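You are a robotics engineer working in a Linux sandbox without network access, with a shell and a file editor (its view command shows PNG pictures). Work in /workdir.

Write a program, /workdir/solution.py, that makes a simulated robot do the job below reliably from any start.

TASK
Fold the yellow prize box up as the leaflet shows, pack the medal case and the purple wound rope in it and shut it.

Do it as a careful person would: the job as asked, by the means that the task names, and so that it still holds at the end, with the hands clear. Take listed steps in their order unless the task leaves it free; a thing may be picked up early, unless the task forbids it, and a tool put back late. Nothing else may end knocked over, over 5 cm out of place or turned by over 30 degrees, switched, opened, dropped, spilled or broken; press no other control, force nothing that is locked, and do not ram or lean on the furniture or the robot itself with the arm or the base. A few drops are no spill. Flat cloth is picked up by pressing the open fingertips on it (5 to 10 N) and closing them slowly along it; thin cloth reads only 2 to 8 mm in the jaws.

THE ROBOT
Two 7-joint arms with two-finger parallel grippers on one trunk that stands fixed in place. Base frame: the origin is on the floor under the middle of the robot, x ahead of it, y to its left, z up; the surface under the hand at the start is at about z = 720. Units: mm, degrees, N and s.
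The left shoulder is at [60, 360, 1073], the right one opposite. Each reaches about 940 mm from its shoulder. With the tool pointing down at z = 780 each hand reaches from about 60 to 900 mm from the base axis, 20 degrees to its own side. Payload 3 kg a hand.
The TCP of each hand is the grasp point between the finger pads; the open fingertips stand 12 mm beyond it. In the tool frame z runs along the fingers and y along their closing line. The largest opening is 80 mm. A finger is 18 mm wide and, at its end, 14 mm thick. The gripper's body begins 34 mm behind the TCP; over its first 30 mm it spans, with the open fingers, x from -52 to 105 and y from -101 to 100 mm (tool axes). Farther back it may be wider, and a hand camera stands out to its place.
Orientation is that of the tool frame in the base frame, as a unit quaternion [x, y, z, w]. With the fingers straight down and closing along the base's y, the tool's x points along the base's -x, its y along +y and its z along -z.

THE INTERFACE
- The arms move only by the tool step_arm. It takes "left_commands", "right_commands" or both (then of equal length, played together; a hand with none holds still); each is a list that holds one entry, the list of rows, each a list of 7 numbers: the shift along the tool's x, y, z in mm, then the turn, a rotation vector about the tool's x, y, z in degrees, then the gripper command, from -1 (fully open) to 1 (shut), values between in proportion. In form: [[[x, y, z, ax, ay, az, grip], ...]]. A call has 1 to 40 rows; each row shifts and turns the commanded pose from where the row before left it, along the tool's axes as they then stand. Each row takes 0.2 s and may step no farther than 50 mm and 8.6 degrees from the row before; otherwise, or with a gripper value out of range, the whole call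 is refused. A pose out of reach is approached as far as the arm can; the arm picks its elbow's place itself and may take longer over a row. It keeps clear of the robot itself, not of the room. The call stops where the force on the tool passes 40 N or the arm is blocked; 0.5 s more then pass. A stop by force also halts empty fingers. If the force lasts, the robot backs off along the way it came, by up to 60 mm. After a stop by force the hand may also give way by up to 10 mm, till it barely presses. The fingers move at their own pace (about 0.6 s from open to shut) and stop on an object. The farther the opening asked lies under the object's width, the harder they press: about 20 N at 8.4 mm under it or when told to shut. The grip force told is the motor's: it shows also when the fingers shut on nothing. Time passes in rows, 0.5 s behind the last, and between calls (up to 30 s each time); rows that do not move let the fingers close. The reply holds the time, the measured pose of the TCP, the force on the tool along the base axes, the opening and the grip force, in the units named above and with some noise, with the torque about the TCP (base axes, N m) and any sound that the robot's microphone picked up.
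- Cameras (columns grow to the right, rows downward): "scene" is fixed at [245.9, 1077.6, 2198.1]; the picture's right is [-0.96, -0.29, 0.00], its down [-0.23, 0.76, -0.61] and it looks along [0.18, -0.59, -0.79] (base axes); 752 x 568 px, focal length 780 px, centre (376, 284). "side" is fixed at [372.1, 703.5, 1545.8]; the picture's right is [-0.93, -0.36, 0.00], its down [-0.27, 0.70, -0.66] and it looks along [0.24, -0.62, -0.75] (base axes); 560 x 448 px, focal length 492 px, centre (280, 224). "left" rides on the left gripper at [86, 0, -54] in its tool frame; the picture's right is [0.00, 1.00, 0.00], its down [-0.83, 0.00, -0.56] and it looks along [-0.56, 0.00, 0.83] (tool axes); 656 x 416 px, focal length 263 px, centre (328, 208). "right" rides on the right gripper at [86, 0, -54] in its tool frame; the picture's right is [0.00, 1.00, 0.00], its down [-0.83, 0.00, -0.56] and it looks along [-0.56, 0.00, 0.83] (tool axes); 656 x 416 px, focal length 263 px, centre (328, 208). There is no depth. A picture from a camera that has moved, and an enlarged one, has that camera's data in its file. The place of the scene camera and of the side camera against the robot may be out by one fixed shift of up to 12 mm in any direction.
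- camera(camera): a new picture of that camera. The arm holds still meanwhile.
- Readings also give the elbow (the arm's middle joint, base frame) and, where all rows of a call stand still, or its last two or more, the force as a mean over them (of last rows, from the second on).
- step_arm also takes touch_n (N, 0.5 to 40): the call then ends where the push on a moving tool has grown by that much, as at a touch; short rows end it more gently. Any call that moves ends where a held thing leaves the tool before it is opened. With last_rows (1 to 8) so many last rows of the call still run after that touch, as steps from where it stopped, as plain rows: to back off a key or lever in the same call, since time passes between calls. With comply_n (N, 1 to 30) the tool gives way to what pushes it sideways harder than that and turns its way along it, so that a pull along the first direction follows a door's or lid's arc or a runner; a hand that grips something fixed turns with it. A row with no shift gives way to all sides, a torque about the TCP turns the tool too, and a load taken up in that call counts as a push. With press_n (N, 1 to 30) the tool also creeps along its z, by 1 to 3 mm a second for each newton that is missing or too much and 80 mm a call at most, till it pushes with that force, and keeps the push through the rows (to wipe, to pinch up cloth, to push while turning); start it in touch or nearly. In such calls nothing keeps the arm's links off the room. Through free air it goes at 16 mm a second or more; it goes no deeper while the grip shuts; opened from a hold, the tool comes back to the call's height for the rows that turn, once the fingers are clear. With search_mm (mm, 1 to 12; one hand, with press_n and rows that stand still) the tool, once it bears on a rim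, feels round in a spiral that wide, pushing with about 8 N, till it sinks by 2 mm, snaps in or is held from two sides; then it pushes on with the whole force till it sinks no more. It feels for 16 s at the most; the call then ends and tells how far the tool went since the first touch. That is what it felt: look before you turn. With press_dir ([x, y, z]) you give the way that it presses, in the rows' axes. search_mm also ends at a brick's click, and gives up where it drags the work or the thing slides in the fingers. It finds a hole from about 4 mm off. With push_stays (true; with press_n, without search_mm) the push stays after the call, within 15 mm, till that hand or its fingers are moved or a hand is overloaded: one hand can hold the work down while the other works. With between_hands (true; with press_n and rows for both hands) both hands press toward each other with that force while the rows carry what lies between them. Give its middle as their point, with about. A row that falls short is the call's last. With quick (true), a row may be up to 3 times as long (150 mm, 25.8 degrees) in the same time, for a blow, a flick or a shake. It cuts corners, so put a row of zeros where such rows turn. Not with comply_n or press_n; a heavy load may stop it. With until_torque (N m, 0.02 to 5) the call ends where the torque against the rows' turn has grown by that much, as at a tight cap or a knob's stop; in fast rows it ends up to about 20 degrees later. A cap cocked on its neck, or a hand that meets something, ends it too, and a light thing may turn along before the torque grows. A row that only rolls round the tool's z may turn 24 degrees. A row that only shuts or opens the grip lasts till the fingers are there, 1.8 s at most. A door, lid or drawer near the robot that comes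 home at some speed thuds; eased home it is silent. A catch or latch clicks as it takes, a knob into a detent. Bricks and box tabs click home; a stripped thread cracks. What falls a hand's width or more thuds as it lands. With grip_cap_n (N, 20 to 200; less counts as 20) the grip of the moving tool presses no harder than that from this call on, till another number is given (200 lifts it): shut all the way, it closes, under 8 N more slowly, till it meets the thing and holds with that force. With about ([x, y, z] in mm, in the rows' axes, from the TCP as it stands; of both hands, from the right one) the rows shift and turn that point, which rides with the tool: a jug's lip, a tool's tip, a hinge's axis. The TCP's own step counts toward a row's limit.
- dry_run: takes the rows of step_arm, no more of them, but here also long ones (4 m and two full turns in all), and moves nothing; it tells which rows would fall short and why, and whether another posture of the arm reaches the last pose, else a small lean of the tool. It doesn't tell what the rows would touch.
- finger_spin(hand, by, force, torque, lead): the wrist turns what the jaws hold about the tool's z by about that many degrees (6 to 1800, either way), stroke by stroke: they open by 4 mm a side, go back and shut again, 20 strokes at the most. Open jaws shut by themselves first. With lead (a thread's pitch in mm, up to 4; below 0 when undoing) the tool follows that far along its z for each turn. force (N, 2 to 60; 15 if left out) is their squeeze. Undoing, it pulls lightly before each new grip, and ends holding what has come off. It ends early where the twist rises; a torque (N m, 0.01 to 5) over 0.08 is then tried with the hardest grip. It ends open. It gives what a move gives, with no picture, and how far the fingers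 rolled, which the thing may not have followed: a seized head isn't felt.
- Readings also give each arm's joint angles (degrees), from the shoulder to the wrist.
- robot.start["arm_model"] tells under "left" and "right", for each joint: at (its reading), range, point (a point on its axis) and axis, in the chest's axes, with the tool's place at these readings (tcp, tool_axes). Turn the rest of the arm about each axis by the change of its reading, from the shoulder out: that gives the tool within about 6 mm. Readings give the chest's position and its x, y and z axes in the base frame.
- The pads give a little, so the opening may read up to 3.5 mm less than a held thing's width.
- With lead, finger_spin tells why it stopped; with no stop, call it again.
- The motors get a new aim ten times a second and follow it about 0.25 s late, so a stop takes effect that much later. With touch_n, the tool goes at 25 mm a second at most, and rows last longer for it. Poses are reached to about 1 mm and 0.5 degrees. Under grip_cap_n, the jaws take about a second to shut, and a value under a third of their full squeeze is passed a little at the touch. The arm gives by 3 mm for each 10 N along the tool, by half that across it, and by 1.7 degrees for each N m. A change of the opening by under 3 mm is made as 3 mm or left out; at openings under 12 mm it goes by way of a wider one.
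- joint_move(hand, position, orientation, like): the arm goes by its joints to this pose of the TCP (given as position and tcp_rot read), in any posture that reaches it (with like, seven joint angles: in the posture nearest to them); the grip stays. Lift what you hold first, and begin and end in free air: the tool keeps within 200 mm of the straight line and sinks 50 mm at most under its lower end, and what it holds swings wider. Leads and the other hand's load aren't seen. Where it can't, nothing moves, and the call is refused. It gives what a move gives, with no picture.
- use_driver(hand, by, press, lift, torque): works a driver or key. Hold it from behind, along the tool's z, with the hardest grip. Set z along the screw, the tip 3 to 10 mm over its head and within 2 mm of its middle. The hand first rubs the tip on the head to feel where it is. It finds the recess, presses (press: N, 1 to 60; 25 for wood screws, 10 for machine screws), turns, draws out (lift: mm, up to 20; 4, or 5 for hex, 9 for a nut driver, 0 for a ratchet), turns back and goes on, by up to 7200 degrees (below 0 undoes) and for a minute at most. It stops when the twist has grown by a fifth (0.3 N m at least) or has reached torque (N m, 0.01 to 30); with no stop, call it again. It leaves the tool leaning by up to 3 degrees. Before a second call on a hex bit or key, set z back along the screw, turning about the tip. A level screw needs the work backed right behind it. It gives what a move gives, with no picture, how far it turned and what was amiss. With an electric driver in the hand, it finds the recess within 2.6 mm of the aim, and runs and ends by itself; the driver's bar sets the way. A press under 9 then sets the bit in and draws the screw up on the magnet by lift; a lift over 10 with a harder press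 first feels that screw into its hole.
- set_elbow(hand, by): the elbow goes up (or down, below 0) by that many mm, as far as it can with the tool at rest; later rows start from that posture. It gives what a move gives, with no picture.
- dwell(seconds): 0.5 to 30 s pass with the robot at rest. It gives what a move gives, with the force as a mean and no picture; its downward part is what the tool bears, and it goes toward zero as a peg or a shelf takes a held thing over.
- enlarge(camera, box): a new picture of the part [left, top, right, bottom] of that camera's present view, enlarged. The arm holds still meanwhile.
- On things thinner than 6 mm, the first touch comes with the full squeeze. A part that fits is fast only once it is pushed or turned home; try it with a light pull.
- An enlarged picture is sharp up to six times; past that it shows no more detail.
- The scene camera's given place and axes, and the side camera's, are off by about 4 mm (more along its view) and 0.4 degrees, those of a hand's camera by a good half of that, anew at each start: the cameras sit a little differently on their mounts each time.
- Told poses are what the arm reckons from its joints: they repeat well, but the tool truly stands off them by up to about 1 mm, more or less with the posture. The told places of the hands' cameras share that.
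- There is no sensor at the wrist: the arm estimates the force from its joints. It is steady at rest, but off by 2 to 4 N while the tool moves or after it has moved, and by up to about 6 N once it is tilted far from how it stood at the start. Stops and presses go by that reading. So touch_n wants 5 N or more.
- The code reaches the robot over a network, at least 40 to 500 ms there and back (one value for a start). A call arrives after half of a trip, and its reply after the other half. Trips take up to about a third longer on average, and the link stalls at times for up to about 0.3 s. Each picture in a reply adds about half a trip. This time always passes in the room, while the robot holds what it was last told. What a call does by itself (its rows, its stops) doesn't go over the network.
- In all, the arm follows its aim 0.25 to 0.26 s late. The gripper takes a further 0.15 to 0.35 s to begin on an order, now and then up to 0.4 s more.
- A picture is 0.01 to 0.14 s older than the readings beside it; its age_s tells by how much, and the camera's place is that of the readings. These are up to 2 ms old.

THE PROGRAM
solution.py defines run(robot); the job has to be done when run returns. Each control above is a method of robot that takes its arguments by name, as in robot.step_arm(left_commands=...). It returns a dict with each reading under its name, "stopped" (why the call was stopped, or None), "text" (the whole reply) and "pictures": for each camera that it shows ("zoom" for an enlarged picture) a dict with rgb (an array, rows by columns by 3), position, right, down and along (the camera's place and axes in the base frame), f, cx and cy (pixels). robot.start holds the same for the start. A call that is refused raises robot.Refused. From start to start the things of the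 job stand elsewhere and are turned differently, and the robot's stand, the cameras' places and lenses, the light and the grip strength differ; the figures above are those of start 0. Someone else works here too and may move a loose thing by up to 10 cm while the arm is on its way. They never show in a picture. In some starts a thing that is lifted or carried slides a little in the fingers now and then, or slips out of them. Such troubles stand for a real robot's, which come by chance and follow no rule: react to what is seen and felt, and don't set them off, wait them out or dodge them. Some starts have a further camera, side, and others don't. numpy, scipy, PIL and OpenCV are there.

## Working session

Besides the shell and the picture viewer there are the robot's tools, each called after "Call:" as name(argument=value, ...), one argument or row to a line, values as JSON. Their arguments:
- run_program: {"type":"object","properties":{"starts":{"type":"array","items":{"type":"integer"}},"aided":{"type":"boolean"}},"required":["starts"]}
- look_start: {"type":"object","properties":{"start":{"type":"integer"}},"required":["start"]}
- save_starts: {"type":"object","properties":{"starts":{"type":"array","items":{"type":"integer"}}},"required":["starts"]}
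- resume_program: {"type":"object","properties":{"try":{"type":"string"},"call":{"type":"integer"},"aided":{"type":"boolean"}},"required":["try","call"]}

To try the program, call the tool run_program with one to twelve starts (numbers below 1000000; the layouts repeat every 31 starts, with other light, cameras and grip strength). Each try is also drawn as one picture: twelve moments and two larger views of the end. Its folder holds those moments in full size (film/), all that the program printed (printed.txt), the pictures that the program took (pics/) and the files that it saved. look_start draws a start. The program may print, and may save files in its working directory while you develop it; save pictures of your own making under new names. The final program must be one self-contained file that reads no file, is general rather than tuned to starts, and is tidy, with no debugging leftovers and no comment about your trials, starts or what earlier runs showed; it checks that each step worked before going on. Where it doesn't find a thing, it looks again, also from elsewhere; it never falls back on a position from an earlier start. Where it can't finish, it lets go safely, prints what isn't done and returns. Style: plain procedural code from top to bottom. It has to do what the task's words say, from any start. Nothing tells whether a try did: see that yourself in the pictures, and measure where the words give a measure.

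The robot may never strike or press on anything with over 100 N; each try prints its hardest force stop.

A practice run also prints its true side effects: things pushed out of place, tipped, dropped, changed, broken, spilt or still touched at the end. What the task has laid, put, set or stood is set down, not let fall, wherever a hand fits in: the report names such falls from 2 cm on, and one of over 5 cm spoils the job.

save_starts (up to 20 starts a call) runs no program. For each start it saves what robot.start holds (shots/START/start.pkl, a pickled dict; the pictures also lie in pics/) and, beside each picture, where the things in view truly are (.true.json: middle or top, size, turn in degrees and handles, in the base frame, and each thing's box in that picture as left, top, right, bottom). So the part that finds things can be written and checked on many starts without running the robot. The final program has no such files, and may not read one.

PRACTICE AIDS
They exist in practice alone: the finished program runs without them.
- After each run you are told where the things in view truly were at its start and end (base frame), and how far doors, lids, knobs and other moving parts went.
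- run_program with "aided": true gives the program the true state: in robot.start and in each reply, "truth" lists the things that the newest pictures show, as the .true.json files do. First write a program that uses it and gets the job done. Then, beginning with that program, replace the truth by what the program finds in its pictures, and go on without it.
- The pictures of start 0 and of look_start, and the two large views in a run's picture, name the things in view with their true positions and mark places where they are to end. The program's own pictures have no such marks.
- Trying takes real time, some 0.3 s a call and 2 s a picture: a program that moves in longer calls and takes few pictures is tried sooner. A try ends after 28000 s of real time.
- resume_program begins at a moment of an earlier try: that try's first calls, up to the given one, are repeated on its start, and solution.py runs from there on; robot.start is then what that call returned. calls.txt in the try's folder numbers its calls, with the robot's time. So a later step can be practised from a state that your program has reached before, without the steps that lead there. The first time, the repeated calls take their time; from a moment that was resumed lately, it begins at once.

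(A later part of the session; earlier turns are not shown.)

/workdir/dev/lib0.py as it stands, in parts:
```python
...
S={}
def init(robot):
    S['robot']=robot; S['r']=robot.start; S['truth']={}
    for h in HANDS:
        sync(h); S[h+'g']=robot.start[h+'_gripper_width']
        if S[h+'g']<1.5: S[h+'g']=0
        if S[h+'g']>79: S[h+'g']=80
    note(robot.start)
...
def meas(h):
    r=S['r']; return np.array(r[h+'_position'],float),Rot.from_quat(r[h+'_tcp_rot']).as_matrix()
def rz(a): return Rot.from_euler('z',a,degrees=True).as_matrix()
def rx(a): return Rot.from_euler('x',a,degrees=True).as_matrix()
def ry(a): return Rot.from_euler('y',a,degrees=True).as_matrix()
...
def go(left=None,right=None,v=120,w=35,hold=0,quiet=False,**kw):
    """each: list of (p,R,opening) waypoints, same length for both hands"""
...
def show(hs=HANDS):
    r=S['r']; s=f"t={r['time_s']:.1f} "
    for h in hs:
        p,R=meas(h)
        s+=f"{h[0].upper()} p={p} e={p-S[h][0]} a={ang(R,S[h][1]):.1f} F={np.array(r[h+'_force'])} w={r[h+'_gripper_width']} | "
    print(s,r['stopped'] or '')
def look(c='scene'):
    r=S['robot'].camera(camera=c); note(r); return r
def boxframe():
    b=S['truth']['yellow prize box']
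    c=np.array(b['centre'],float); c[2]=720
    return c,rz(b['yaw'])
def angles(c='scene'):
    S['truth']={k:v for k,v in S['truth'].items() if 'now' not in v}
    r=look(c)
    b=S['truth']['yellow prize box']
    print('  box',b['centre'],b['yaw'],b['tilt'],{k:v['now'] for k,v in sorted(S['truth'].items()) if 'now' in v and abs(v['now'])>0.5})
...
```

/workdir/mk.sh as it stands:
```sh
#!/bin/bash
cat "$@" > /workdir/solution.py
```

Call:
resume_program(
  try="runs/006_start18",
  call=12,
  aided=true,
)

```text
start 18: the program ran to its end; ended at 118 s after 27 calls; force stops 1, the hardest at 40 N; side effects: prize box is still touched; picture: runs/007_start18/film.png
truly, at the start (base frame, mm): yellow prize box middle [506.0, 49.0, 721.0], turned -82.0 degrees; medal case middle [592.0, -296.0, 728.0], turned 169.0 degrees; yellow prize box inside top [510.0, 50.0, 723.0], turned -82.0 degrees; purple wound rope middle [644.0, 465.0, 736.0], turned -83.0 degrees; yellow prize box right inner wall middle [534.0, -159.0, 721.0], turned to 0.0 degrees (shut 90.0, open 0.0); yellow prize box right wall top middle [529.0, -123.0, 721.0], turned to 0.0 degrees (shut 90.0, open 0.0); yellow prize box right outer wall middle [524.0, -86.0, 721.0], turned to -0.0 degrees (shut 90.0, open 0.0); yellow prize box right front ear middle [436.0, -86.0, 721.0], turned to -0.0 degrees (shut 90.0, open 0.0); yellow prize box right back ear middle [609.0, -63.0, 721.0], turned to 0.0 degrees (shut 90.0, open 0.0); yellow prize box left inner wall middle [479.0, 258.0, 721.0], turned to 0.0 degrees (shut 90.0, open 0.0); yellow prize box left wall top middle [484.0, 222.0, 721.0], turned to 0.0 degrees (shut 90.0, open 0.0); yellow prize box right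 lid wing middle [696.0, -43.0, 721.0], turned to 0.0 degrees (shut 90.0, open 0.0); yellow prize box left back ear middle [577.0, 184.0, 721.0], turned to 0.0 degrees (shut 90.0, open 0.0); yellow prize box left outer wall middle [488.0, 185.0, 721.0], turned to -0.0 degrees (shut 90.0, open 0.0); yellow prize box front wall middle [418.0, 38.0, 721.0], turned to 0.0 degrees (shut 90.0, open 0.0); yellow prize box left lid wing middle [666.0, 188.0, 721.0], turned to 0.0 degrees (shut 90.0, open 0.0)
truly, at the end (base frame, mm): yellow prize box middle [509.0, 54.0, 721.0], turned -84.0 degrees; medal case middle [592.0, -296.0, 728.0], turned 169.0 degrees; yellow prize box inside top [513.0, 54.0, 723.0], turned -84.0 degrees; purple wound rope middle [644.0, 465.0, 736.0], turned -83.0 degrees; yellow prize box right front ear middle [434.0, -78.0, 729.0], turned to 18.4 degrees (shut 90.0, open 0.0); yellow prize box left outer wall middle [494.0, 190.0, 722.0], turned to 0.0 degrees (shut 90.0, open 0.0); yellow prize box left front ear middle [408.0, 169.0, 722.0], turned to 0.1 degrees (shut 90.0, open 0.0); yellow prize box right outer wall middle [523.0, -82.0, 722.0], turned to 0.0 degrees (shut 90.0, open 0.0); yellow prize box left wall top middle [490.0, 227.0, 722.0], turned to -0.0 degrees (shut 90.0, open 0.0); yellow prize box front wall middle [420.0, 45.0, 722.0], turned to 0.0 degrees (shut 90.0, open 0.0); yellow prize box right wall top middle [527.0, -119.0, 722.0], turned to -0.0 degrees (shut 90.0, open 0.0); yellow prize box right inner wall middle [530.0, -155.0, 722.0], turned to -0.0 degrees (shut 90.0, open 0.0); yellow prize box left back ear middle [583.0, 187.0, 722.0], turned to 0.0 degrees (shut 90.0, open 0.0); yellow prize box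 left inner wall middle [487.0, 263.0, 722.0], turned to -0.0 degrees (shut 90.0, open 0.0); yellow prize box back wall middle [597.0, 63.0, 721.0], turned to -0.0 degrees (shut 90.0, open 0.0); yellow prize box right back ear middle [609.0, -61.0, 722.0], turned to 0.0 degrees (shut 90.0, open 0.0)
truly, parts that move: yellow prize box right inner wall turns from 90 (shut) to 0 (open) degrees: 0 at the start, 0 to 0 on the way, -0 at the end; yellow prize box right wall top turns from 90 (shut) to 0 (open) degrees: 0 at the start, 0 to 0 on the way, -0 at the end; yellow prize box right outer wall turns from 90 (shut) to 0 (open) degrees: -0 at the start, -0 to 0.1 on the way, 0 at the end; yellow prize box right front ear turns from 90 (shut) to 0 (open) degrees: -0 at the start, -0 to 43.4 on the way, 18.4 at the end; yellow prize box right back ear turns from 90 (shut) to 0 (open) degrees: 0 at the start, 0 to 0 on the way, 0 at the end; yellow prize box left inner wall turns from 90 (shut) to 0 (open) degrees: 0 at the start, 0 to 0 on the way, -0 at the end; yellow prize box left wall top turns from 90 (shut) to 0 (open) degrees: 0 at the start, 0 to 0 on the way, -0 at the end; yellow prize box right lid wing turns from 90 (shut) to 0 (open) degrees: 0 at the start, 0 to 0 on the way, 0 at the end
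  box [507.0, 49.0, 721.0] -83.0 0 {'right front ear': 43.4}
65
  box [507.0, 54.0, 721.0] -84.0 0 {'right front ear': 18.5}
  box [507.0, 54.0, 721.0] -84.0 0 {'right front ear': 18.5}
90
  box [507.0, 54.0, 721.0] -84.0 0 {'right front ear': 18.5}
  box [508.0, 54.0, 721.0] -84.0 0 {'right front ear': 18.5}
  box [508.0, 54.0, 721.0] -84.0 0 {'right front ear': 18.5}
110
  box [508.0, 54.0, 721.0] -84.0 0 {'right front ear': 18.5}
  box [508.0, 54.0, 721.0] -84.0 0 {'right front ear': 18.4}
  box [508.0, 54.0, 721.0] -84.0 0 {'right front ear': 18.4}
130
  box [508.0, 54.0, 721.0] -84.0 0 {'right front ear': 18.4}
  box [508.0, 54.0, 721.0] -84.0 0 {'right front ear': 18.4}
150
  box [508.0, 54.0, 721.0] -84.0 0 {'right front ear': 18.4}
  box [509.0, 54.0, 722.0] -84.0 0 {'right front ear': 18.4}
  box [509.0, 54.0, 721.0] -84.0 0 {'right front ear': 18.4}
```

```bash
cd /workdir; cat > dev/e4.py <<'E'
def run(robot):
    init(robot)
    angles()
    c,B=boxframe()
    W=lambda x,y,z:c+B@np.array([x,y,z+12.7],float)   # fingertip point -> TCP, tool vertical
    def arc(a):
        s,k=np.sin(np.radians(a)),np.cos(np.radians(a))
        if a<=90: return W(100+49*k+1.4*s+14,-85,max(1,1.4+50*s-10))
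        return W(100+40*k+1.4*s+14,-85,1.4+40*s-1.4*k)
    go(right=[(W(175,-85,5),),(arc(17),)])
    a0=20
    for a1 in (65,90,110,130,150):
        go(right=[(arc(a),) for a in np.arange(a0,a1+1,5)],v=40); print(a1); angles()
        if a1==110:
            robot.dwell(seconds=20); angles()
        if a1<=110: go(right=[(arc(a),) for a in np.arange(a1,a1-50,-5)]+[(arc(a1-45)+B@[10,0,0],)],v=60,quiet=True); a0=a1-45
        else: go(right=[(arc(a),) for a in np.arange(a1,60,-5)],v=60,quiet=True); a0=65
        angles()
        if a1 in(90,150):
            robot.dwell(seconds=20); angles()
E
./mk.sh dev/lib0.py dev/e4.py
```

```text
(no output)
```

Call:
resume_program(
  try="runs/006_start18",
  call=15,
  aided=true,
)

```text
start 18: the program ran to its end; ended at 123 s after 28 calls; force stops 0; side effects: prize box is still touched; picture: runs/008_start18/film.png
truly, at the start (base frame, mm): yellow prize box middle [506.0, 49.0, 721.0], turned -82.0 degrees; medal case middle [592.0, -296.0, 728.0], turned 169.0 degrees; yellow prize box inside top [510.0, 50.0, 723.0], turned -82.0 degrees; purple wound rope middle [644.0, 465.0, 736.0], turned -83.0 degrees; yellow prize box right inner wall middle [534.0, -159.0, 721.0], turned to 0.0 degrees (shut 90.0, open 0.0); yellow prize box right wall top middle [529.0, -123.0, 721.0], turned to 0.0 degrees (shut 90.0, open 0.0); yellow prize box right outer wall middle [524.0, -86.0, 721.0], turned to -0.0 degrees (shut 90.0, open 0.0); yellow prize box right front ear middle [436.0, -86.0, 721.0], turned to -0.0 degrees (shut 90.0, open 0.0); yellow prize box right back ear middle [609.0, -63.0, 721.0], turned to 0.0 degrees (shut 90.0, open 0.0); yellow prize box left inner wall middle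 [479.0, 258.0, 721.0], turned to 0.0 degrees (shut 90.0, open 0.0); yellow prize box left wall top middle [484.0, 222.0, 721.0], turned to 0.0 degrees (shut 90.0, open 0.0); yellow prize box right lid wing middle [696.0, -43.0, 721.0], turned to 0.0 degrees (shut 90.0, open 0.0); yellow prize box left back ear middle [577.0, 184.0, 721.0], turned to 0.0 degrees (shut 90.0, open 0.0); yellow prize box left outer wall middle [488.0, 185.0, 721.0], turned to -0.0 degrees (shut 90.0, open 0.0); yellow prize box front wall middle [418.0, 38.0, 721.0], turned to 0.0 degrees (shut 90.0, open 0.0); yellow prize box left lid wing middle [666.0, 188.0, 721.0], turned to 0.0 degrees (shut 90.0, open 0.0)
truly, at the end (base frame, mm): yellow prize box middle [507.0, 49.0, 721.0], turned -83.0 degrees; medal case middle [592.0, -296.0, 728.0], turned 169.0 degrees; yellow prize box inside top [511.0, 49.0, 723.0], turned -83.0 degrees; purple wound rope middle [644.0, 465.0, 736.0], turned -83.0 degrees; yellow prize box right front ear middle [433.0, -66.0, 746.0], turned to 79.6 degrees (shut 90.0, open 0.0); yellow prize box left outer wall middle [490.0, 185.0, 722.0], turned to 0.0 degrees (shut 90.0, open 0.0); yellow prize box left front ear middle [404.0, 161.0, 722.0], turned to 0.0 degrees (shut 90.0, open 0.0); yellow prize box left wall top middle [485.0, 221.0, 722.0], turned to -0.0 degrees (shut 90.0, open 0.0); yellow prize box right outer wall middle [524.0, -87.0, 722.0], turned to -0.0 degrees (shut 90.0, open 0.0); yellow prize box right wall top middle [528.0, -124.0, 722.0], turned to -0.0 degrees (shut 90.0, open 0.0); yellow prize box front wall middle [419.0, 38.0, 721.0], turned to 0.0 degrees (shut 90.0, open 0.0); yellow prize box left back ear middle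 [578.0, 183.0, 721.0], turned to 0.0 degrees (shut 90.0, open 0.0); yellow prize box right inner wall middle [533.0, -160.0, 722.0], turned to -0.0 degrees (shut 90.0, open 0.0); yellow prize box left inner wall middle [480.0, 257.0, 722.0], turned to -0.0 degrees (shut 90.0, open 0.0); yellow prize box back wall middle [595.0, 60.0, 722.0], turned to -0.0 degrees (shut 90.0, open 0.0); yellow prize box right back ear middle [609.0, -64.0, 722.0], turned to -0.0 degrees (shut 90.0, open 0.0)
truly, parts that move: yellow prize box right inner wall turns from 90 (shut) to 0 (open) degrees: 0 at the start, 0 to 0 on the way, -0 at the end; yellow prize box right wall top turns from 90 (shut) to 0 (open) degrees: 0 at the start, 0 to 0 on the way, -0 at the end; yellow prize box right outer wall turns from 90 (shut) to 0 (open) degrees: -0 at the start, -0 to -0 on the way, -0 at the end; yellow prize box right front ear turns from 90 (shut) to 0 (open) degrees: -0 at the start, -0 to 148.7 on the way, 79.6 at the end; yellow prize box right back ear turns from 90 (shut) to 0 (open) degrees: 0 at the start, 0 to 0 on the way, -0 at the end; yellow prize box left inner wall turns from 90 (shut) to 0 (open) degrees: 0 at the start, 0 to 0 on the way, -0 at the end; yellow prize box left wall top turns from 90 (shut) to 0 (open) degrees: 0 at the start, 0 to 0 on the way, -0 at the end; yellow prize box right lid wing turns from 90 (shut) to 0 (open) degrees: 0 at the start, 0 to 0 on the way, 0 at the end
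  box [507.0, 49.0, 721.0] -83.0 0 {'right front ear': 17.7}
t=22.7 R p=[ 442.5 -122.1  738.8] e=[ 0.2 -0.7  0.1] a=0.2 F=[ 0.6 -2.   1.1] w=0.0 |  
t=25.4 R p=[439.3 -96.8 769.9] e=[ 0.1 -0.5  0.5] a=0.0 F=[-0.8 -1.1 -0.1] w=0.0 |  
65
  box [507.0, 49.0, 721.0] -83.0 0 {'right front ear': 63.9}
  box [507.0, 49.0, 721.0] -83.0 0 {'right front ear': 22.9}
t=32.6 R p=[437.  -76.3 774.6] e=[ 0.3 -0.4  0.5] a=0.0 F=[ 0.5 -1.   0.9] w=0.0 |  
90
  box [507.0, 49.0, 721.0] -83.0 0 {'right front ear': 88.4}
  box [507.0, 49.0, 721.0] -83.0 0 {'right front ear': 44.2}
  box [507.0, 49.0, 721.0] -83.0 0 {'right front ear': 44.2}
t=60.6 R p=[435.7 -62.6 772.7] e=[ 0.7 -0.4  0.5] a=0.0 F=[ 1.3 -1.7 -1.5] w=0.0 |  
110
  box [507.0, 49.0, 721.0] -83.0 0 {'right front ear': 108.0}
  box [507.0, 49.0, 721.0] -83.0 0 {'right front ear': 108.0}
  box [507.0, 49.0, 721.0] -83.0 0 {'right front ear': 63.4}
t=88.5 R p=[434.1 -49.8 766.1] e=[0.6 0.3 0.5] a=0.0 F=[ 0.2 -1.8 -0.3] w=0.0 |  
130
  box [507.0, 49.0, 721.0] -83.0 0 {'right front ear': 128.6}
  box [507.0, 49.0, 721.0] -83.0 0 {'right front ear': 69.4}
t=96.8 R p=[433.2 -41.  755.7] e=[ 0.8 -0.2  0.4] a=0.0 F=[ 0.1 -1.3  2. ] w=0.0 |  
150
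  box [507.0, 49.0, 721.0] -83.0 0 {'right front ear': 148.6}
  box [507.0, 49.0, 721.0] -83.0 0 {'right front ear': 79.6}
  box [507.0, 49.0, 721.0] -83.0 0 {'right front ear': 79.6}
```

```bash
cd /workdir; tail -1 runs/008_start18/calls.txt; cat > dev/e5.py <<'E'
def run(robot):
    init(robot)
    angles()
    c,B=boxframe()
    W=lambda x,y,z:c+B@np.array([x,y,z+12.7],float)   # fingertip point -> TCP, tool vertical
    def arc(a):
        s,k=np.sin(np.radians(a)),np.cos(np.radians(a))
        if a<=90: return W(100+49*k+1.4*s+14,-85,max(1,1.4+50*s-10))
        return W(100+40*k+1.4*s+14,-85,1.4+40*s-1.4*k)
    def back(a):
        s,k=np.sin(np.radians(a)),np.cos(np.radians(a))
        if a>=90: return W(100+49*k-1.4*s-14,-85,max(1,1.4+50*s-10))
        return W(100+40*k-1.4*s-14,-85,1.4+40*s+1.4*k)
    def ea():
        look(); return S['truth']['right front ear']['now']
    for a1,t in ((160,0),(160,2),(160,5),(160,10),(160,30),(170,0),(175,0),(175,10)):
        go(right=[(arc(a),) for a in np.arange(70,a1+1,5)],v=70,quiet=True); m=ea(); show(['right'])
        if t: robot.dwell(seconds=t)
        go(right=[(arc(a),) for a in np.arange(a1,69,-5)],v=70,quiet=True)
        print(a1,t,m,ea())
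    robot.dwell(seconds=30); print('later',ea())
    go(right=[(W(140,-85,60),),(W(55,-85,60),),(W(55,-85,36),)],quiet=True)
    for a1 in (100,90,80,70,50,30):
        go(right=[(back(a),) for a in np.arange(120,a1-1,-5)],v=70,quiet=True); m=ea()
        go(right=[(back(a),) for a in np.arange(a1,121,5)],v=70,quiet=True)
        print('back',a1,m,ea())
E
./mk.sh dev/lib0.py dev/e5.py
```

```text
43 122.5 s camera
```

Call:
resume_program(
  try="runs/008_start18",
  call=43,
  aided=true,
)

```text
start 18: the program ran to its end; ended at 332 s after 65 calls; force stops 0; side effects: prize box is still touched; picture: runs/009_start18/film.png
truly, at the start (base frame, mm): yellow prize box middle [506.0, 49.0, 721.0], turned -82.0 degrees; medal case middle [592.0, -296.0, 728.0], turned 169.0 degrees; yellow prize box inside top [510.0, 50.0, 723.0], turned -82.0 degrees; purple wound rope middle [644.0, 465.0, 736.0], turned -83.0 degrees; yellow prize box right inner wall middle [534.0, -159.0, 721.0], turned to 0.0 degrees (shut 90.0, open 0.0); yellow prize box right wall top middle [529.0, -123.0, 721.0], turned to 0.0 degrees (shut 90.0, open 0.0); yellow prize box right outer wall middle [524.0, -86.0, 721.0], turned to -0.0 degrees (shut 90.0, open 0.0); yellow prize box right front ear middle [436.0, -86.0, 721.0], turned to -0.0 degrees (shut 90.0, open 0.0); yellow prize box right back ear middle [609.0, -63.0, 721.0], turned to 0.0 degrees (shut 90.0, open 0.0); yellow prize box left inner wall middle [479.0, 258.0, 721.0], turned to 0.0 degrees (shut 90.0, open 0.0); yellow prize box left wall top middle [484.0, 222.0, 721.0], turned to 0.0 degrees (shut 90.0, open 0.0); yellow prize box right lid wing middle [696.0, -43.0, 721.0],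 turned to 0.0 degrees (shut 90.0, open 0.0); yellow prize box left back ear middle [577.0, 184.0, 721.0], turned to 0.0 degrees (shut 90.0, open 0.0); yellow prize box left outer wall middle [488.0, 185.0, 721.0], turned to -0.0 degrees (shut 90.0, open 0.0); yellow prize box front wall middle [418.0, 38.0, 721.0], turned to 0.0 degrees (shut 90.0, open 0.0); yellow prize box left lid wing middle [666.0, 188.0, 721.0], turned to 0.0 degrees (shut 90.0, open 0.0)
truly, at the end (base frame, mm): yellow prize box middle [507.0, 48.0, 721.0], turned -83.0 degrees; medal case middle [592.0, -296.0, 728.0], turned 169.0 degrees; yellow prize box inside top [511.0, 49.0, 723.0], turned -83.0 degrees; purple wound rope middle [644.0, 465.0, 736.0], turned -83.0 degrees; yellow prize box right front ear middle [434.0, -73.0, 743.0], turned to 62.2 degrees (shut 90.0, open 0.0); yellow prize box left outer wall middle [490.0, 184.0, 722.0], turned to 0.0 degrees (shut 90.0, open 0.0); yellow prize box front wall middle [419.0, 37.0, 721.0], turned to 0.0 degrees (shut 90.0, open 0.0); yellow prize box left front ear middle [405.0, 161.0, 722.0], turned to 0.0 degrees (shut 90.0, open 0.0); yellow prize box left wall top middle [485.0, 221.0, 722.0], turned to -0.0 degrees (shut 90.0, open 0.0); yellow prize box left back ear middle [578.0, 183.0, 721.0], turned to 0.0 degrees (shut 90.0, open 0.0); yellow prize box right outer wall middle [524.0, -88.0, 722.0], turned to -0.0 degrees (shut 90.0, open 0.0); yellow prize box left inner wall middle [481.0, 257.0, 722.0], turned to -0.0 degrees (shut 90.0, open 0.0); yellow prize box back wall middle [595.0, 59.0, 722.0], turned to -0.0 degrees (shut 90.0, open 0.0); yellow prize box right wall top middle [529.0, -124.0, 722.0],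 turned to -0.0 degrees (shut 90.0, open 0.0); yellow prize box right inner wall middle [533.0, -160.0, 722.0], turned to 0.0 degrees (shut 90.0, open 0.0); yellow prize box right back ear middle [609.0, -64.0, 722.0], turned to -0.0 degrees (shut 90.0, open 0.0)
truly, parts that move: yellow prize box right inner wall turns from 90 (shut) to 0 (open) degrees: 0 at the start, 0 to 0 on the way, 0 at the end; yellow prize box right wall top turns from 90 (shut) to 0 (open) degrees: 0 at the start, 0 to 0 on the way, -0 at the end; yellow prize box right outer wall turns from 90 (shut) to 0 (open) degrees: -0 at the start, -0 to -0 on the way, -0 at the end; yellow prize box right front ear turns from 90 (shut) to 0 (open) degrees: -0 at the start, -0 to 172 on the way, 62.2 at the end; yellow prize box right back ear turns from 90 (shut) to 0 (open) degrees: 0 at the start, 0 to 0 on the way, -0 at the end; yellow prize box left inner wall turns from 90 (shut) to 0 (open) degrees: 0 at the start, 0 to 0 on the way, -0 at the end; yellow prize box left wall top turns from 90 (shut) to 0 (open) degrees: 0 at the start, 0 to 0 on the way, -0 at the end; yellow prize box right lid wing turns from 90 (shut) to 0 (open) degrees: 0 at the start, 0 to 0 on the way, 0 at the end
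  box [507.0, 49.0, 721.0] -83.0 0 {'right front ear': 79.6}
t=127.3 R p=[432.3 -36.9 749.2] e=[0.3 0.8 0.1] a=0.0 F=[-0.6 -1.  -0.6] w=0.0 |  
160 0 159.6 86.8
t=136.7 R p=[432.4 -37.9 749.6] e=[ 0.4 -0.2  0.5] a=0.0 F=[ 1.  -0.1 -0.6] w=0.0 |  
160 2 158.8 92.8
t=148.9 R p=[432.2 -37.7 749.4] e=[ 0.2 -0.   0.3] a=0.1 F=[-0.7  1.5  0.3] w=0.0 |  
160 5 159.1 94.9
t=163.9 R p=[432.4 -37.6 749.6] e=[0.4 0.1 0.5] a=0.0 F=[ 0.9 -0.6 -0.4] w=0.0 |  
160 10 159.0 95.1
t=184.1 R p=[432.2 -37.1 749.9] e=[0.2 0.6 0.8] a=0.0 F=[0.2 0.5 0.9] w=0.0 |  
160 30 159.1 95.3
t=224.5 R p=[431.7 -35.5 742.5] e=[-0.1  0.2  0.1] a=0.0 F=[ 0.9 -0.1  0.4] w=0.0 |  
170 0 169.6 98.2
t=235.0 R p=[432.3 -35.  740.4] e=[0.6 0.1 1.4] a=0.0 F=[-0.6 -4.2  4.6] w=0.0 |  
175 0 172.0 100.6
t=245.7 R p=[432.1 -34.8 740.7] e=[0.4 0.3 1.7] a=0.2 F=[-1.3 -1.3  3.8] w=0.0 |  
175 10 172.0 103.7
later 103.7
back 100 100.0 100.0
back 90 90.8 90.8
back 80 81.5 83.7
back 70 71.2 83.7
back 50 51.0 81.1
back 30 31.5 62.2
```

```bash
cd /workdir; cat > top.py <<'E'
import pickle,numpy as np,cv2,json,glob
from PIL import Image
def top(pic,z=720,s=0.36):
    # up = +x, left = +y
    Y,X=np.meshgrid(np.arange(650,-650,-1/s),np.arange(1100,200,-1/s))
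    P=np.stack([X,Y,0*X+z],-1)-pic['position']
    d=P@pic['along']
    u=pic['cx']+pic['f']*(P@pic['right'])/d;v=pic['cy']+pic['f']*(P@pic['down'])/d
    return cv2.remap(pic['rgb'],u.astype('f4')-.5,v.astype('f4')-.5,cv2.INTER_AREA),u,v
for part,rng in enumerate([range(0,16),range(16,31)]):
    ims=[]
    for s in rng:
        d=pickle.load(open(f'shots/{s}/start.pkl','rb'))
        L,u,v=top(d['pictures']['left']);R,u2,v2=top(d['pictures']['right'])
        m=(d['left_position'][1]+d['right_position'][1])/2
        k=int((650-m)*.36)
        im=np.hstack([L[:,:k],R[:,k:]])
        Sc,_,_=top(d['pictures']['scene'])
        bad=im.sum(2)==0; im[bad]=Sc[bad]
        for x in (400,600,800): cv2.line(im,(0,int((1100-x)*.36)),(468,int((1100-x)*.36)),(0,255,0),1)
        cv2.line(im,(234,0),(234,324),(0,255,0),1)
        cv2.putText(im,str(s),(5,25),0,0.9,(255,0,0),2)
        ims.append(im)
    while len(ims)%4: ims.append(np.zeros_like(ims[0]))
    Image.fromarray(np.vstack([np.hstack(ims[i:i+4]) for i in range(0,len(ims),4)])).save(f'pics/t{part}.png')
E
python3 top.py
```

```text
(no output)
```

View /workdir/pics/t0.png

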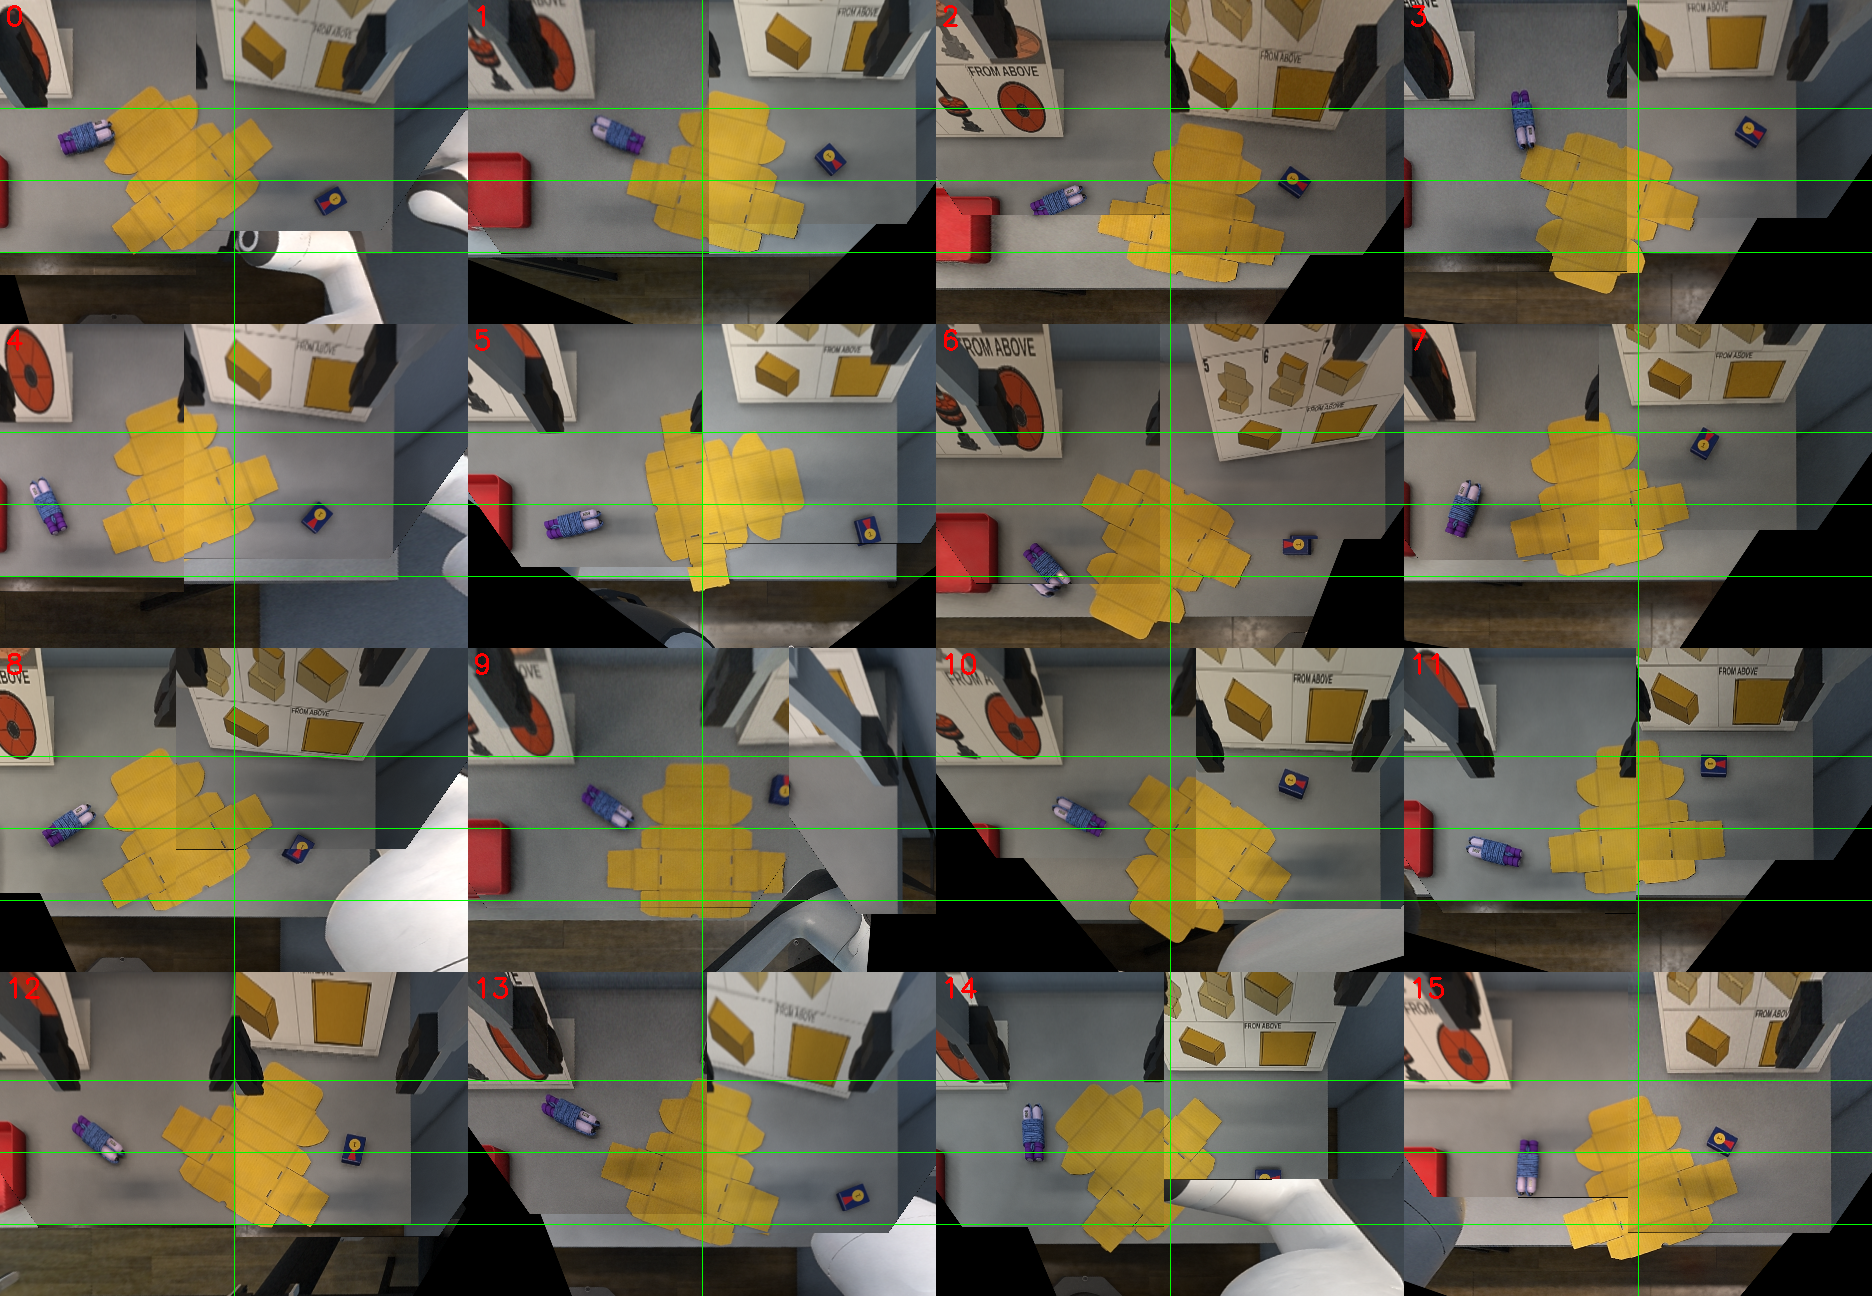

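View /workdir/pics/t1.png

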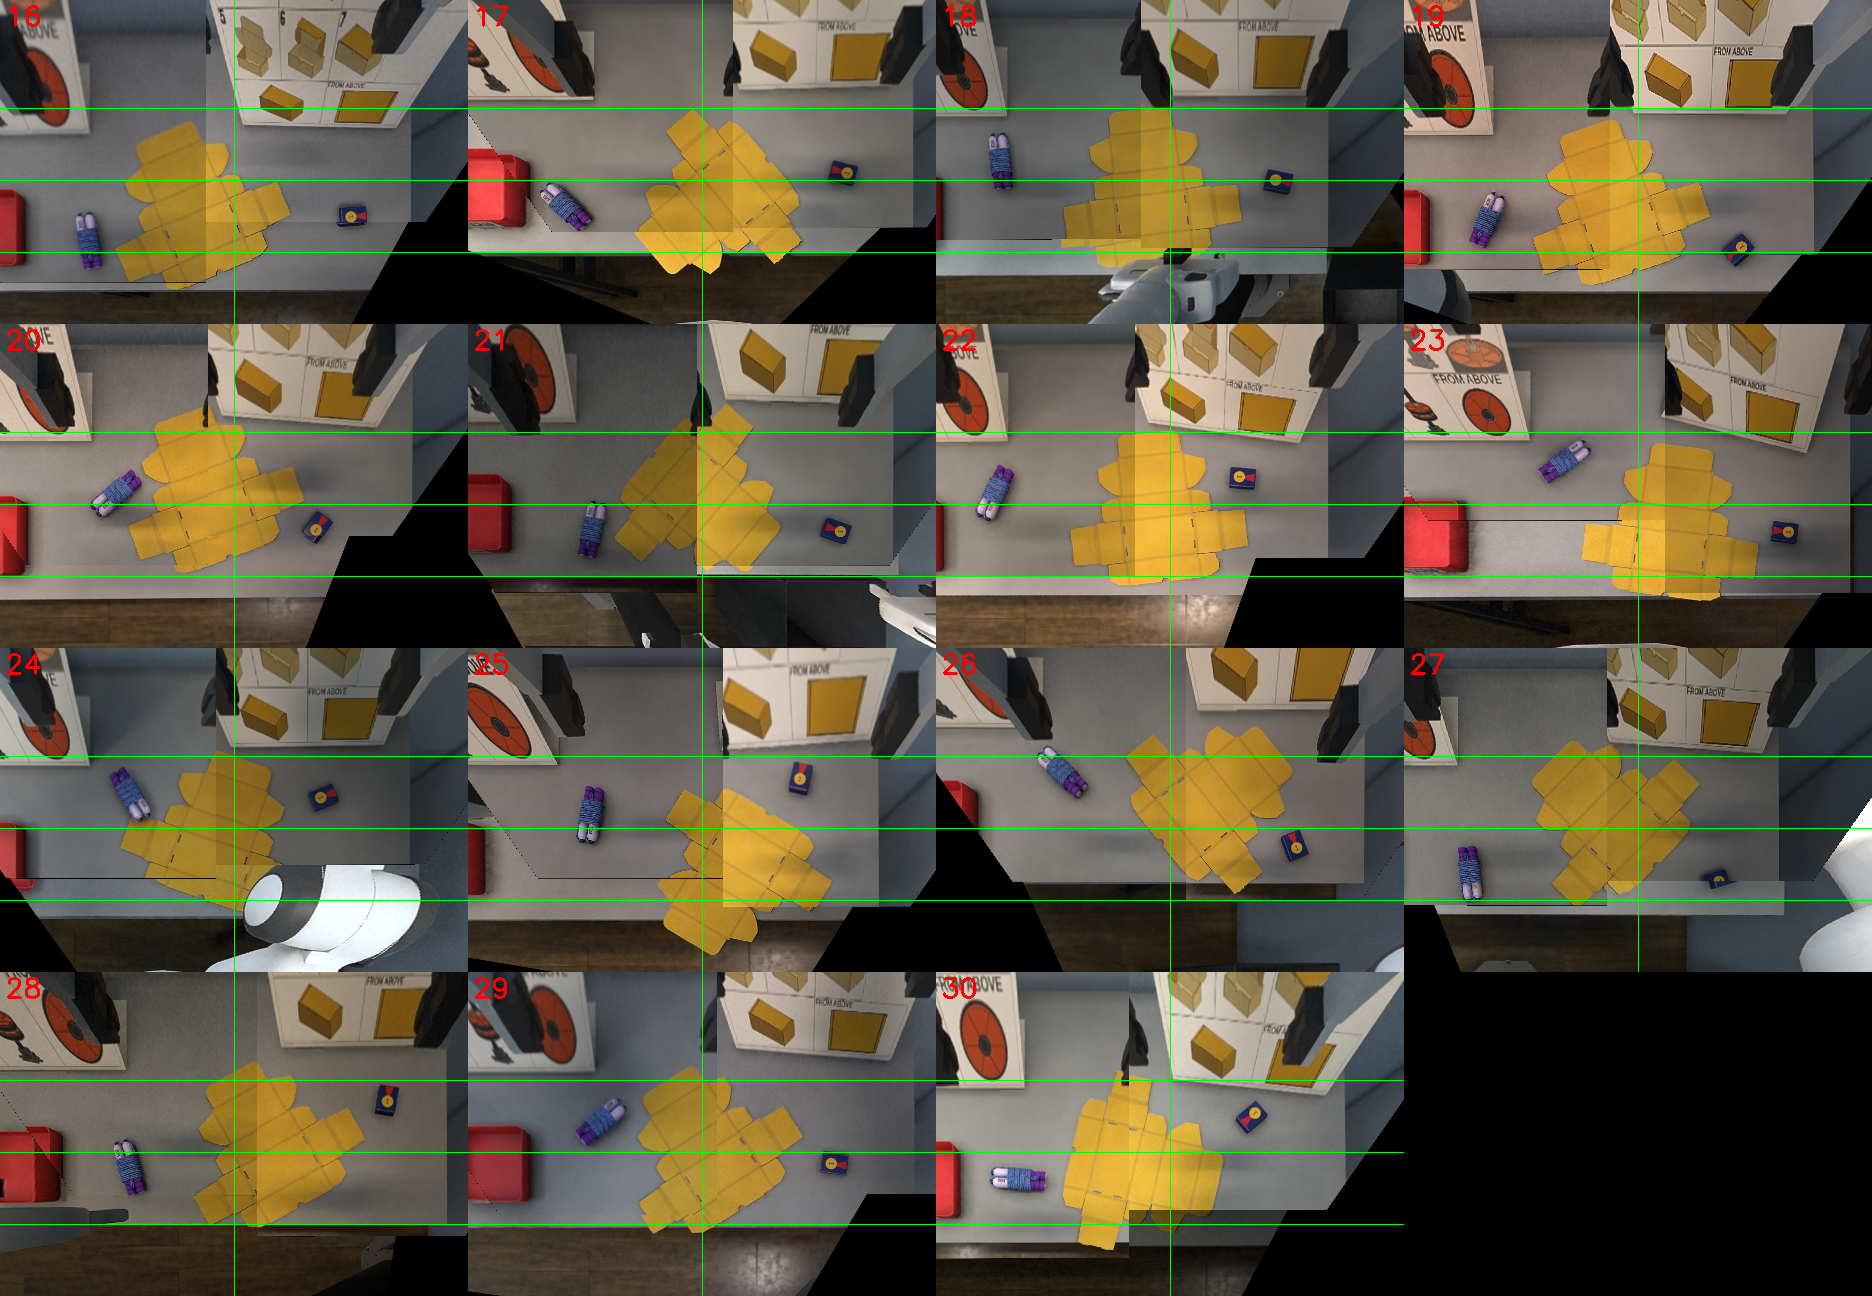

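```bash
cd /workdir; cat > handshape.py <<'E'
import json,numpy as np,cv2
from PIL import Image
from scipy.spatial.transform import Rotation as Rot
run='runs/005_start12/pics/'
cam=np.array(json.load(open(run+'000_scene.json'))['position'])
P=np.array([560,-200,930.]);d=cam-P; d/=np.linalg.norm(d)
z=np.array([0,0,-1.]); z-=d*(z@d); z/=np.linalg.norm(z)
R=np.stack([-d,np.cross(z,-d),z],1)
out=[]
for f in ('003','007'):
    j=json.load(open(run+f+'_zoom.json'));im=np.array(Image.open(run+f+'_zoom.png').convert('RGB'))
    s=4
    A,Z=np.meshgrid(np.arange(-120,120,1/s),np.arange(-220,30,1/s))
    Q=P+A[...,None]*R[:,1]+Z[...,None]*R[:,2]-j['position']
    dd=Q@np.array(j['along']);u=j['cx']+j['f']*(Q@np.array(j['right']))/dd;v=j['cy']+j['f']*(Q@np.array(j['down']))/dd
    o=cv2.remap(im,u.astype('f4')-.5,v.astype('f4')-.5,cv2.INTER_CUBIC)
    for a in range(-120,120,20):
        cv2.line(o,((a+120)*s,0),((a+120)*s,1000),(0,255,0),1);cv2.putText(o,str(a),((a+120)*s+2,995),0,.5,(255,0,0))
    for a in range(-220,30,20):
        cv2.line(o,(0,(a+220)*s),(1000,(a+220)*s),(0,255,0),1);cv2.putText(o,str(a),(2,(a+220)*s-2),0,.5,(255,0,0))
    out.append(o)
Image.fromarray(np.hstack(out)).save('pics/hand.png')
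E
python3 handshape.py
```

```text
(no output)
```

View /workdir/pics/hand.png

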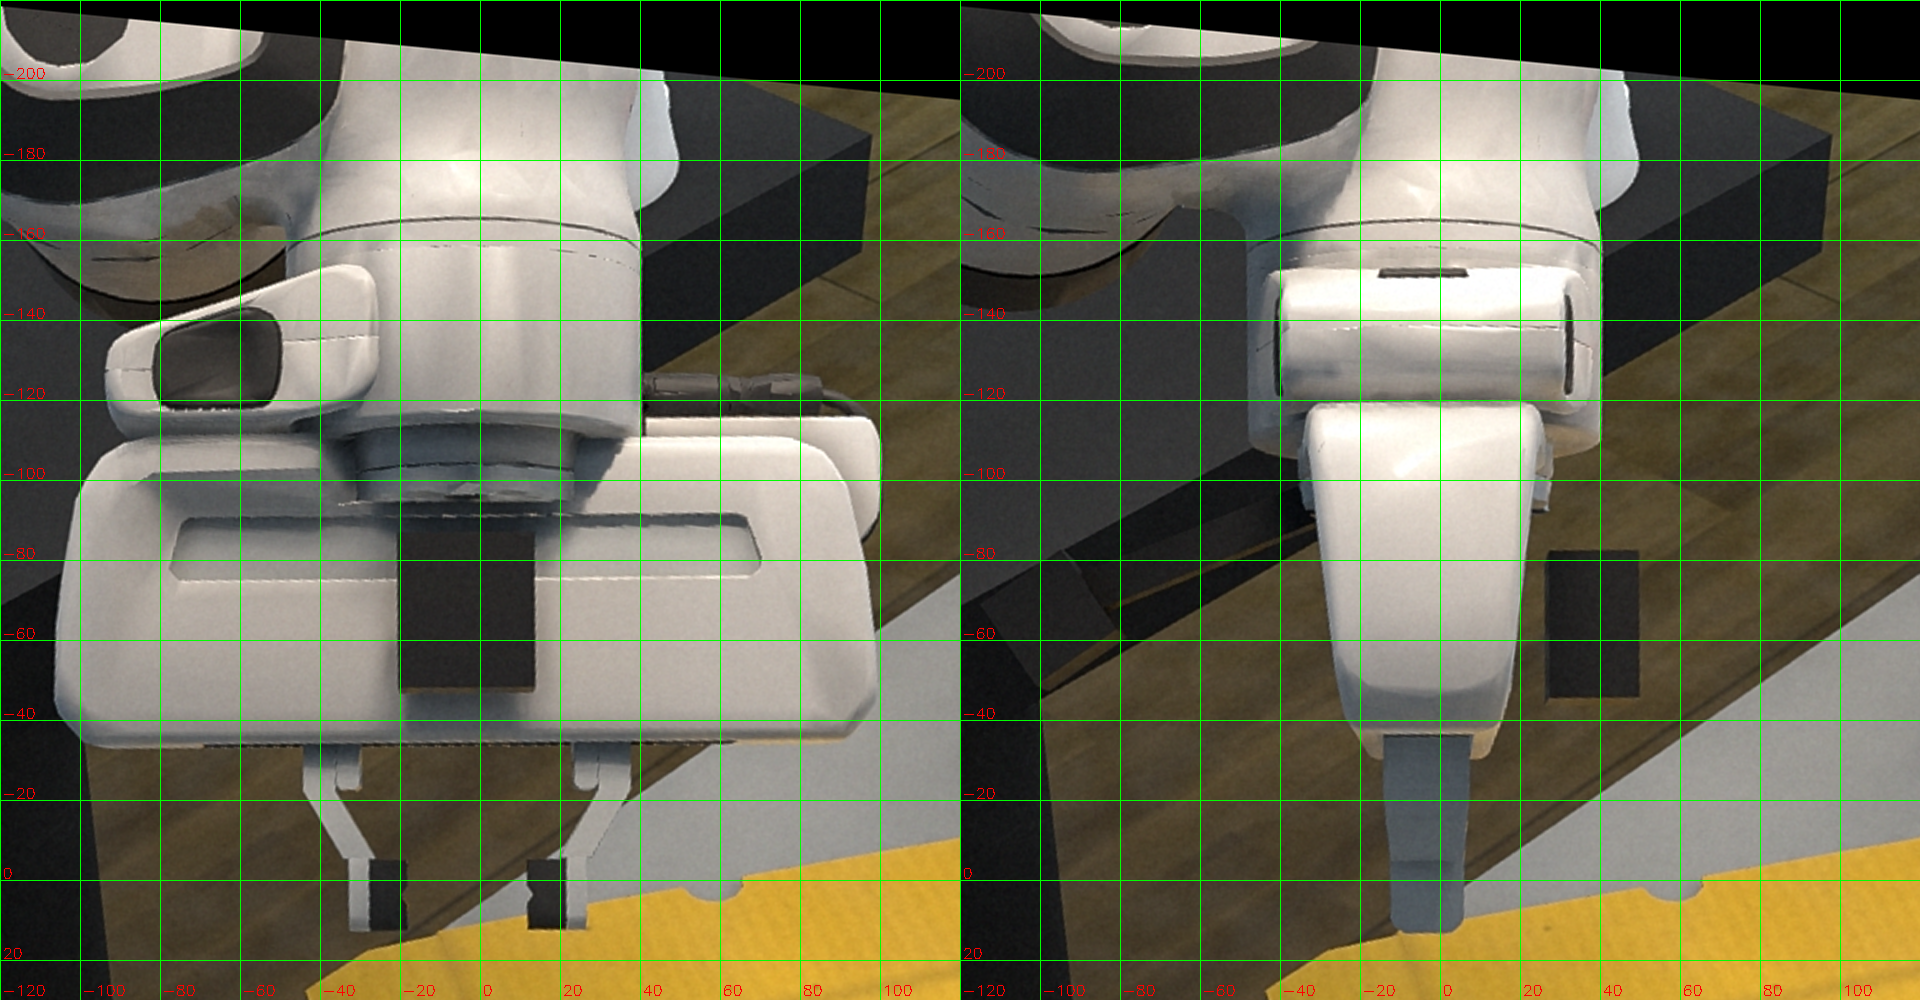

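```bash
cd /workdir; cat > dev/lib1.py <<'E'
AX=np.array([[0,-1,0],[-1,0,0],[0,0,-1.]])
def sind(a): return np.sin(np.radians(a))
def cosd(a): return np.cos(np.radians(a))
def ori(yaw=0,lx=0,ly=0): return ry(lx)@rx(-ly)@rz(yaw)@AX
def frame():
    S['c'],S['B']=boxframe()
def P(x,y,z,O,g=None,h='right'):
    """fingertip middle at box coordinates"""
    R=S['B']@O
    return (S['c']+S['B']@np.array([x,y,z+S.get('dz',0.6)],float)-12*R[:,2],R,g)
def tip(h):
    p,R=meas(h); return S['B'].T@(p+12*R[:,2]-S['c'])-[0,0,S.get('dz',0.6)]
def G(h,way,**kw): return go(**{h:way},**kw)
def up(h,dz=60,**kw): G(h,(S[h][0]+[0,0,dz],),**kw)
def hold_down(h,x,y,O,g=80,f=15,z=90):
    G(h,[P(x,y,z,O,g),P(x,y,14,O,g)],quiet=True)
    G(h,P(x,y,-5,O,g),touch_n=6,quiet=True)
    G(h,(None,),press_n=f,push_stays=True,hold=6,press_dir=list(map(float,S[h][1].T@[0,0,-1.])))
def ang_all(cams=('scene','side')):
    S['truth']={k:v for k,v in S['truth'].items() if 'now' not in v}
    for c in cams: look(c)
    b=S['truth']['yellow prize box']
    print('  box',b['centre'],b['yaw'],b['tilt'],{''.join(w[0] for w in k.split())+('2' if k=='left lid wing' or k=='right lid wing' else ''):v['now'] for k,v in sorted(S['truth'].items()) if 'now' in v and abs(v['now'])>0.5})
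def slide_to(h,x,y,yaw):
    frame(); O=ori(0)
    hold_down(h,0,20,O,f=8)
    a=S['truth']['yellow prize box']['yaw']; c=S['c']; p,R=S[h]
    da=(yaw-a+180)%360-180
    way=[(c+(np.array([x,y,720])-c)*t+rz(da*t)@(p-c),rz(da*t)@R) for t in np.linspace(0,1,5)[1:]]
    G(h,way,v=60,w=20,press_n=8)
    up(h,80)
def lift(h,hinge,u,L,O,top=50,pre=1.5,z=70):
    hinge=np.array(hinge,float);u=np.array(u,float)
    at=lambda r,zz:P(*(hinge+u*r),zz,O,0)
    G(h,[at(L+24,z),at(L+24,10)],quiet=True)
    G(h,at(L+24,-5),touch_n=5,quiet=True)
    z0=tip(h)[2]+0.1
    G(h,at(L+24,z0),quiet=True)
    G(h,at(L+8,z0),touch_n=5,v=10,quiet=True)
    r0=(tip(h)[:2]-hinge)@u; print('edge',r0-L,z0)
    G(h,[at(r0-L+(L-pre)*cosd(a),z0+(L-pre)*sind(a)) for a in (0,3,6,10,15,20,25,30,35,40,45,50,55,60) if a<=top],v=30,hold=10)
    G(h,at(L+24,L*sind(top)),quiet=True)
def fold(h,hinge,u,L,O,a0,a1,hold=25,back=70):
    hinge=np.array(hinge,float);u=np.array(u,float)
    at=lambda r,zz:P(*(hinge+u*r),zz,O,0)
    def arc(a):
        if a<=90: return at((L-1)*cosd(a)+1.4*sind(a)+14.3,max(1.5,1.4+L*sind(a)-10))
        return at((L-10)*cosd(a)+1.4*sind(a)+14.3,1.4+(L-10)*sind(a)-1.4*cosd(a))
    G(h,[at(L+24,max(1.5,1.4+L*sind(a0)-10))]+[arc(a) for a in np.arange(a0,a1+1,5)],v=60,hold=hold)
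    ang_all(('scene',))
    G(h,[arc(a) for a in np.arange(a1,back-1,-5)]+[at(L+10,L)],v=80,quiet=True)
E
cat > dev/e6.py <<'E'
def run(robot):
    init(robot)
    go(right=(np.array([450,-300,950.]),))
    slide_to('left',440,40,-90)
    ang_all(); frame()
    hold_down('left',-55,177,ori(-90,-15),g=60)
    lift('right',(92,187),(1,0),57,ori(0))
    ang_all()
    fold('right',(92,187),(1,0),57,ori(0),15,135,back=55)
    ang_all()
    up('left',80)
    frame()
    hold_down('left',-90,-25,ori(0,0,-10),g=80)
    ang_all()
E
./mk.sh dev/lib0.py dev/lib1.py dev/e6.py
```

```text
(no output)
```

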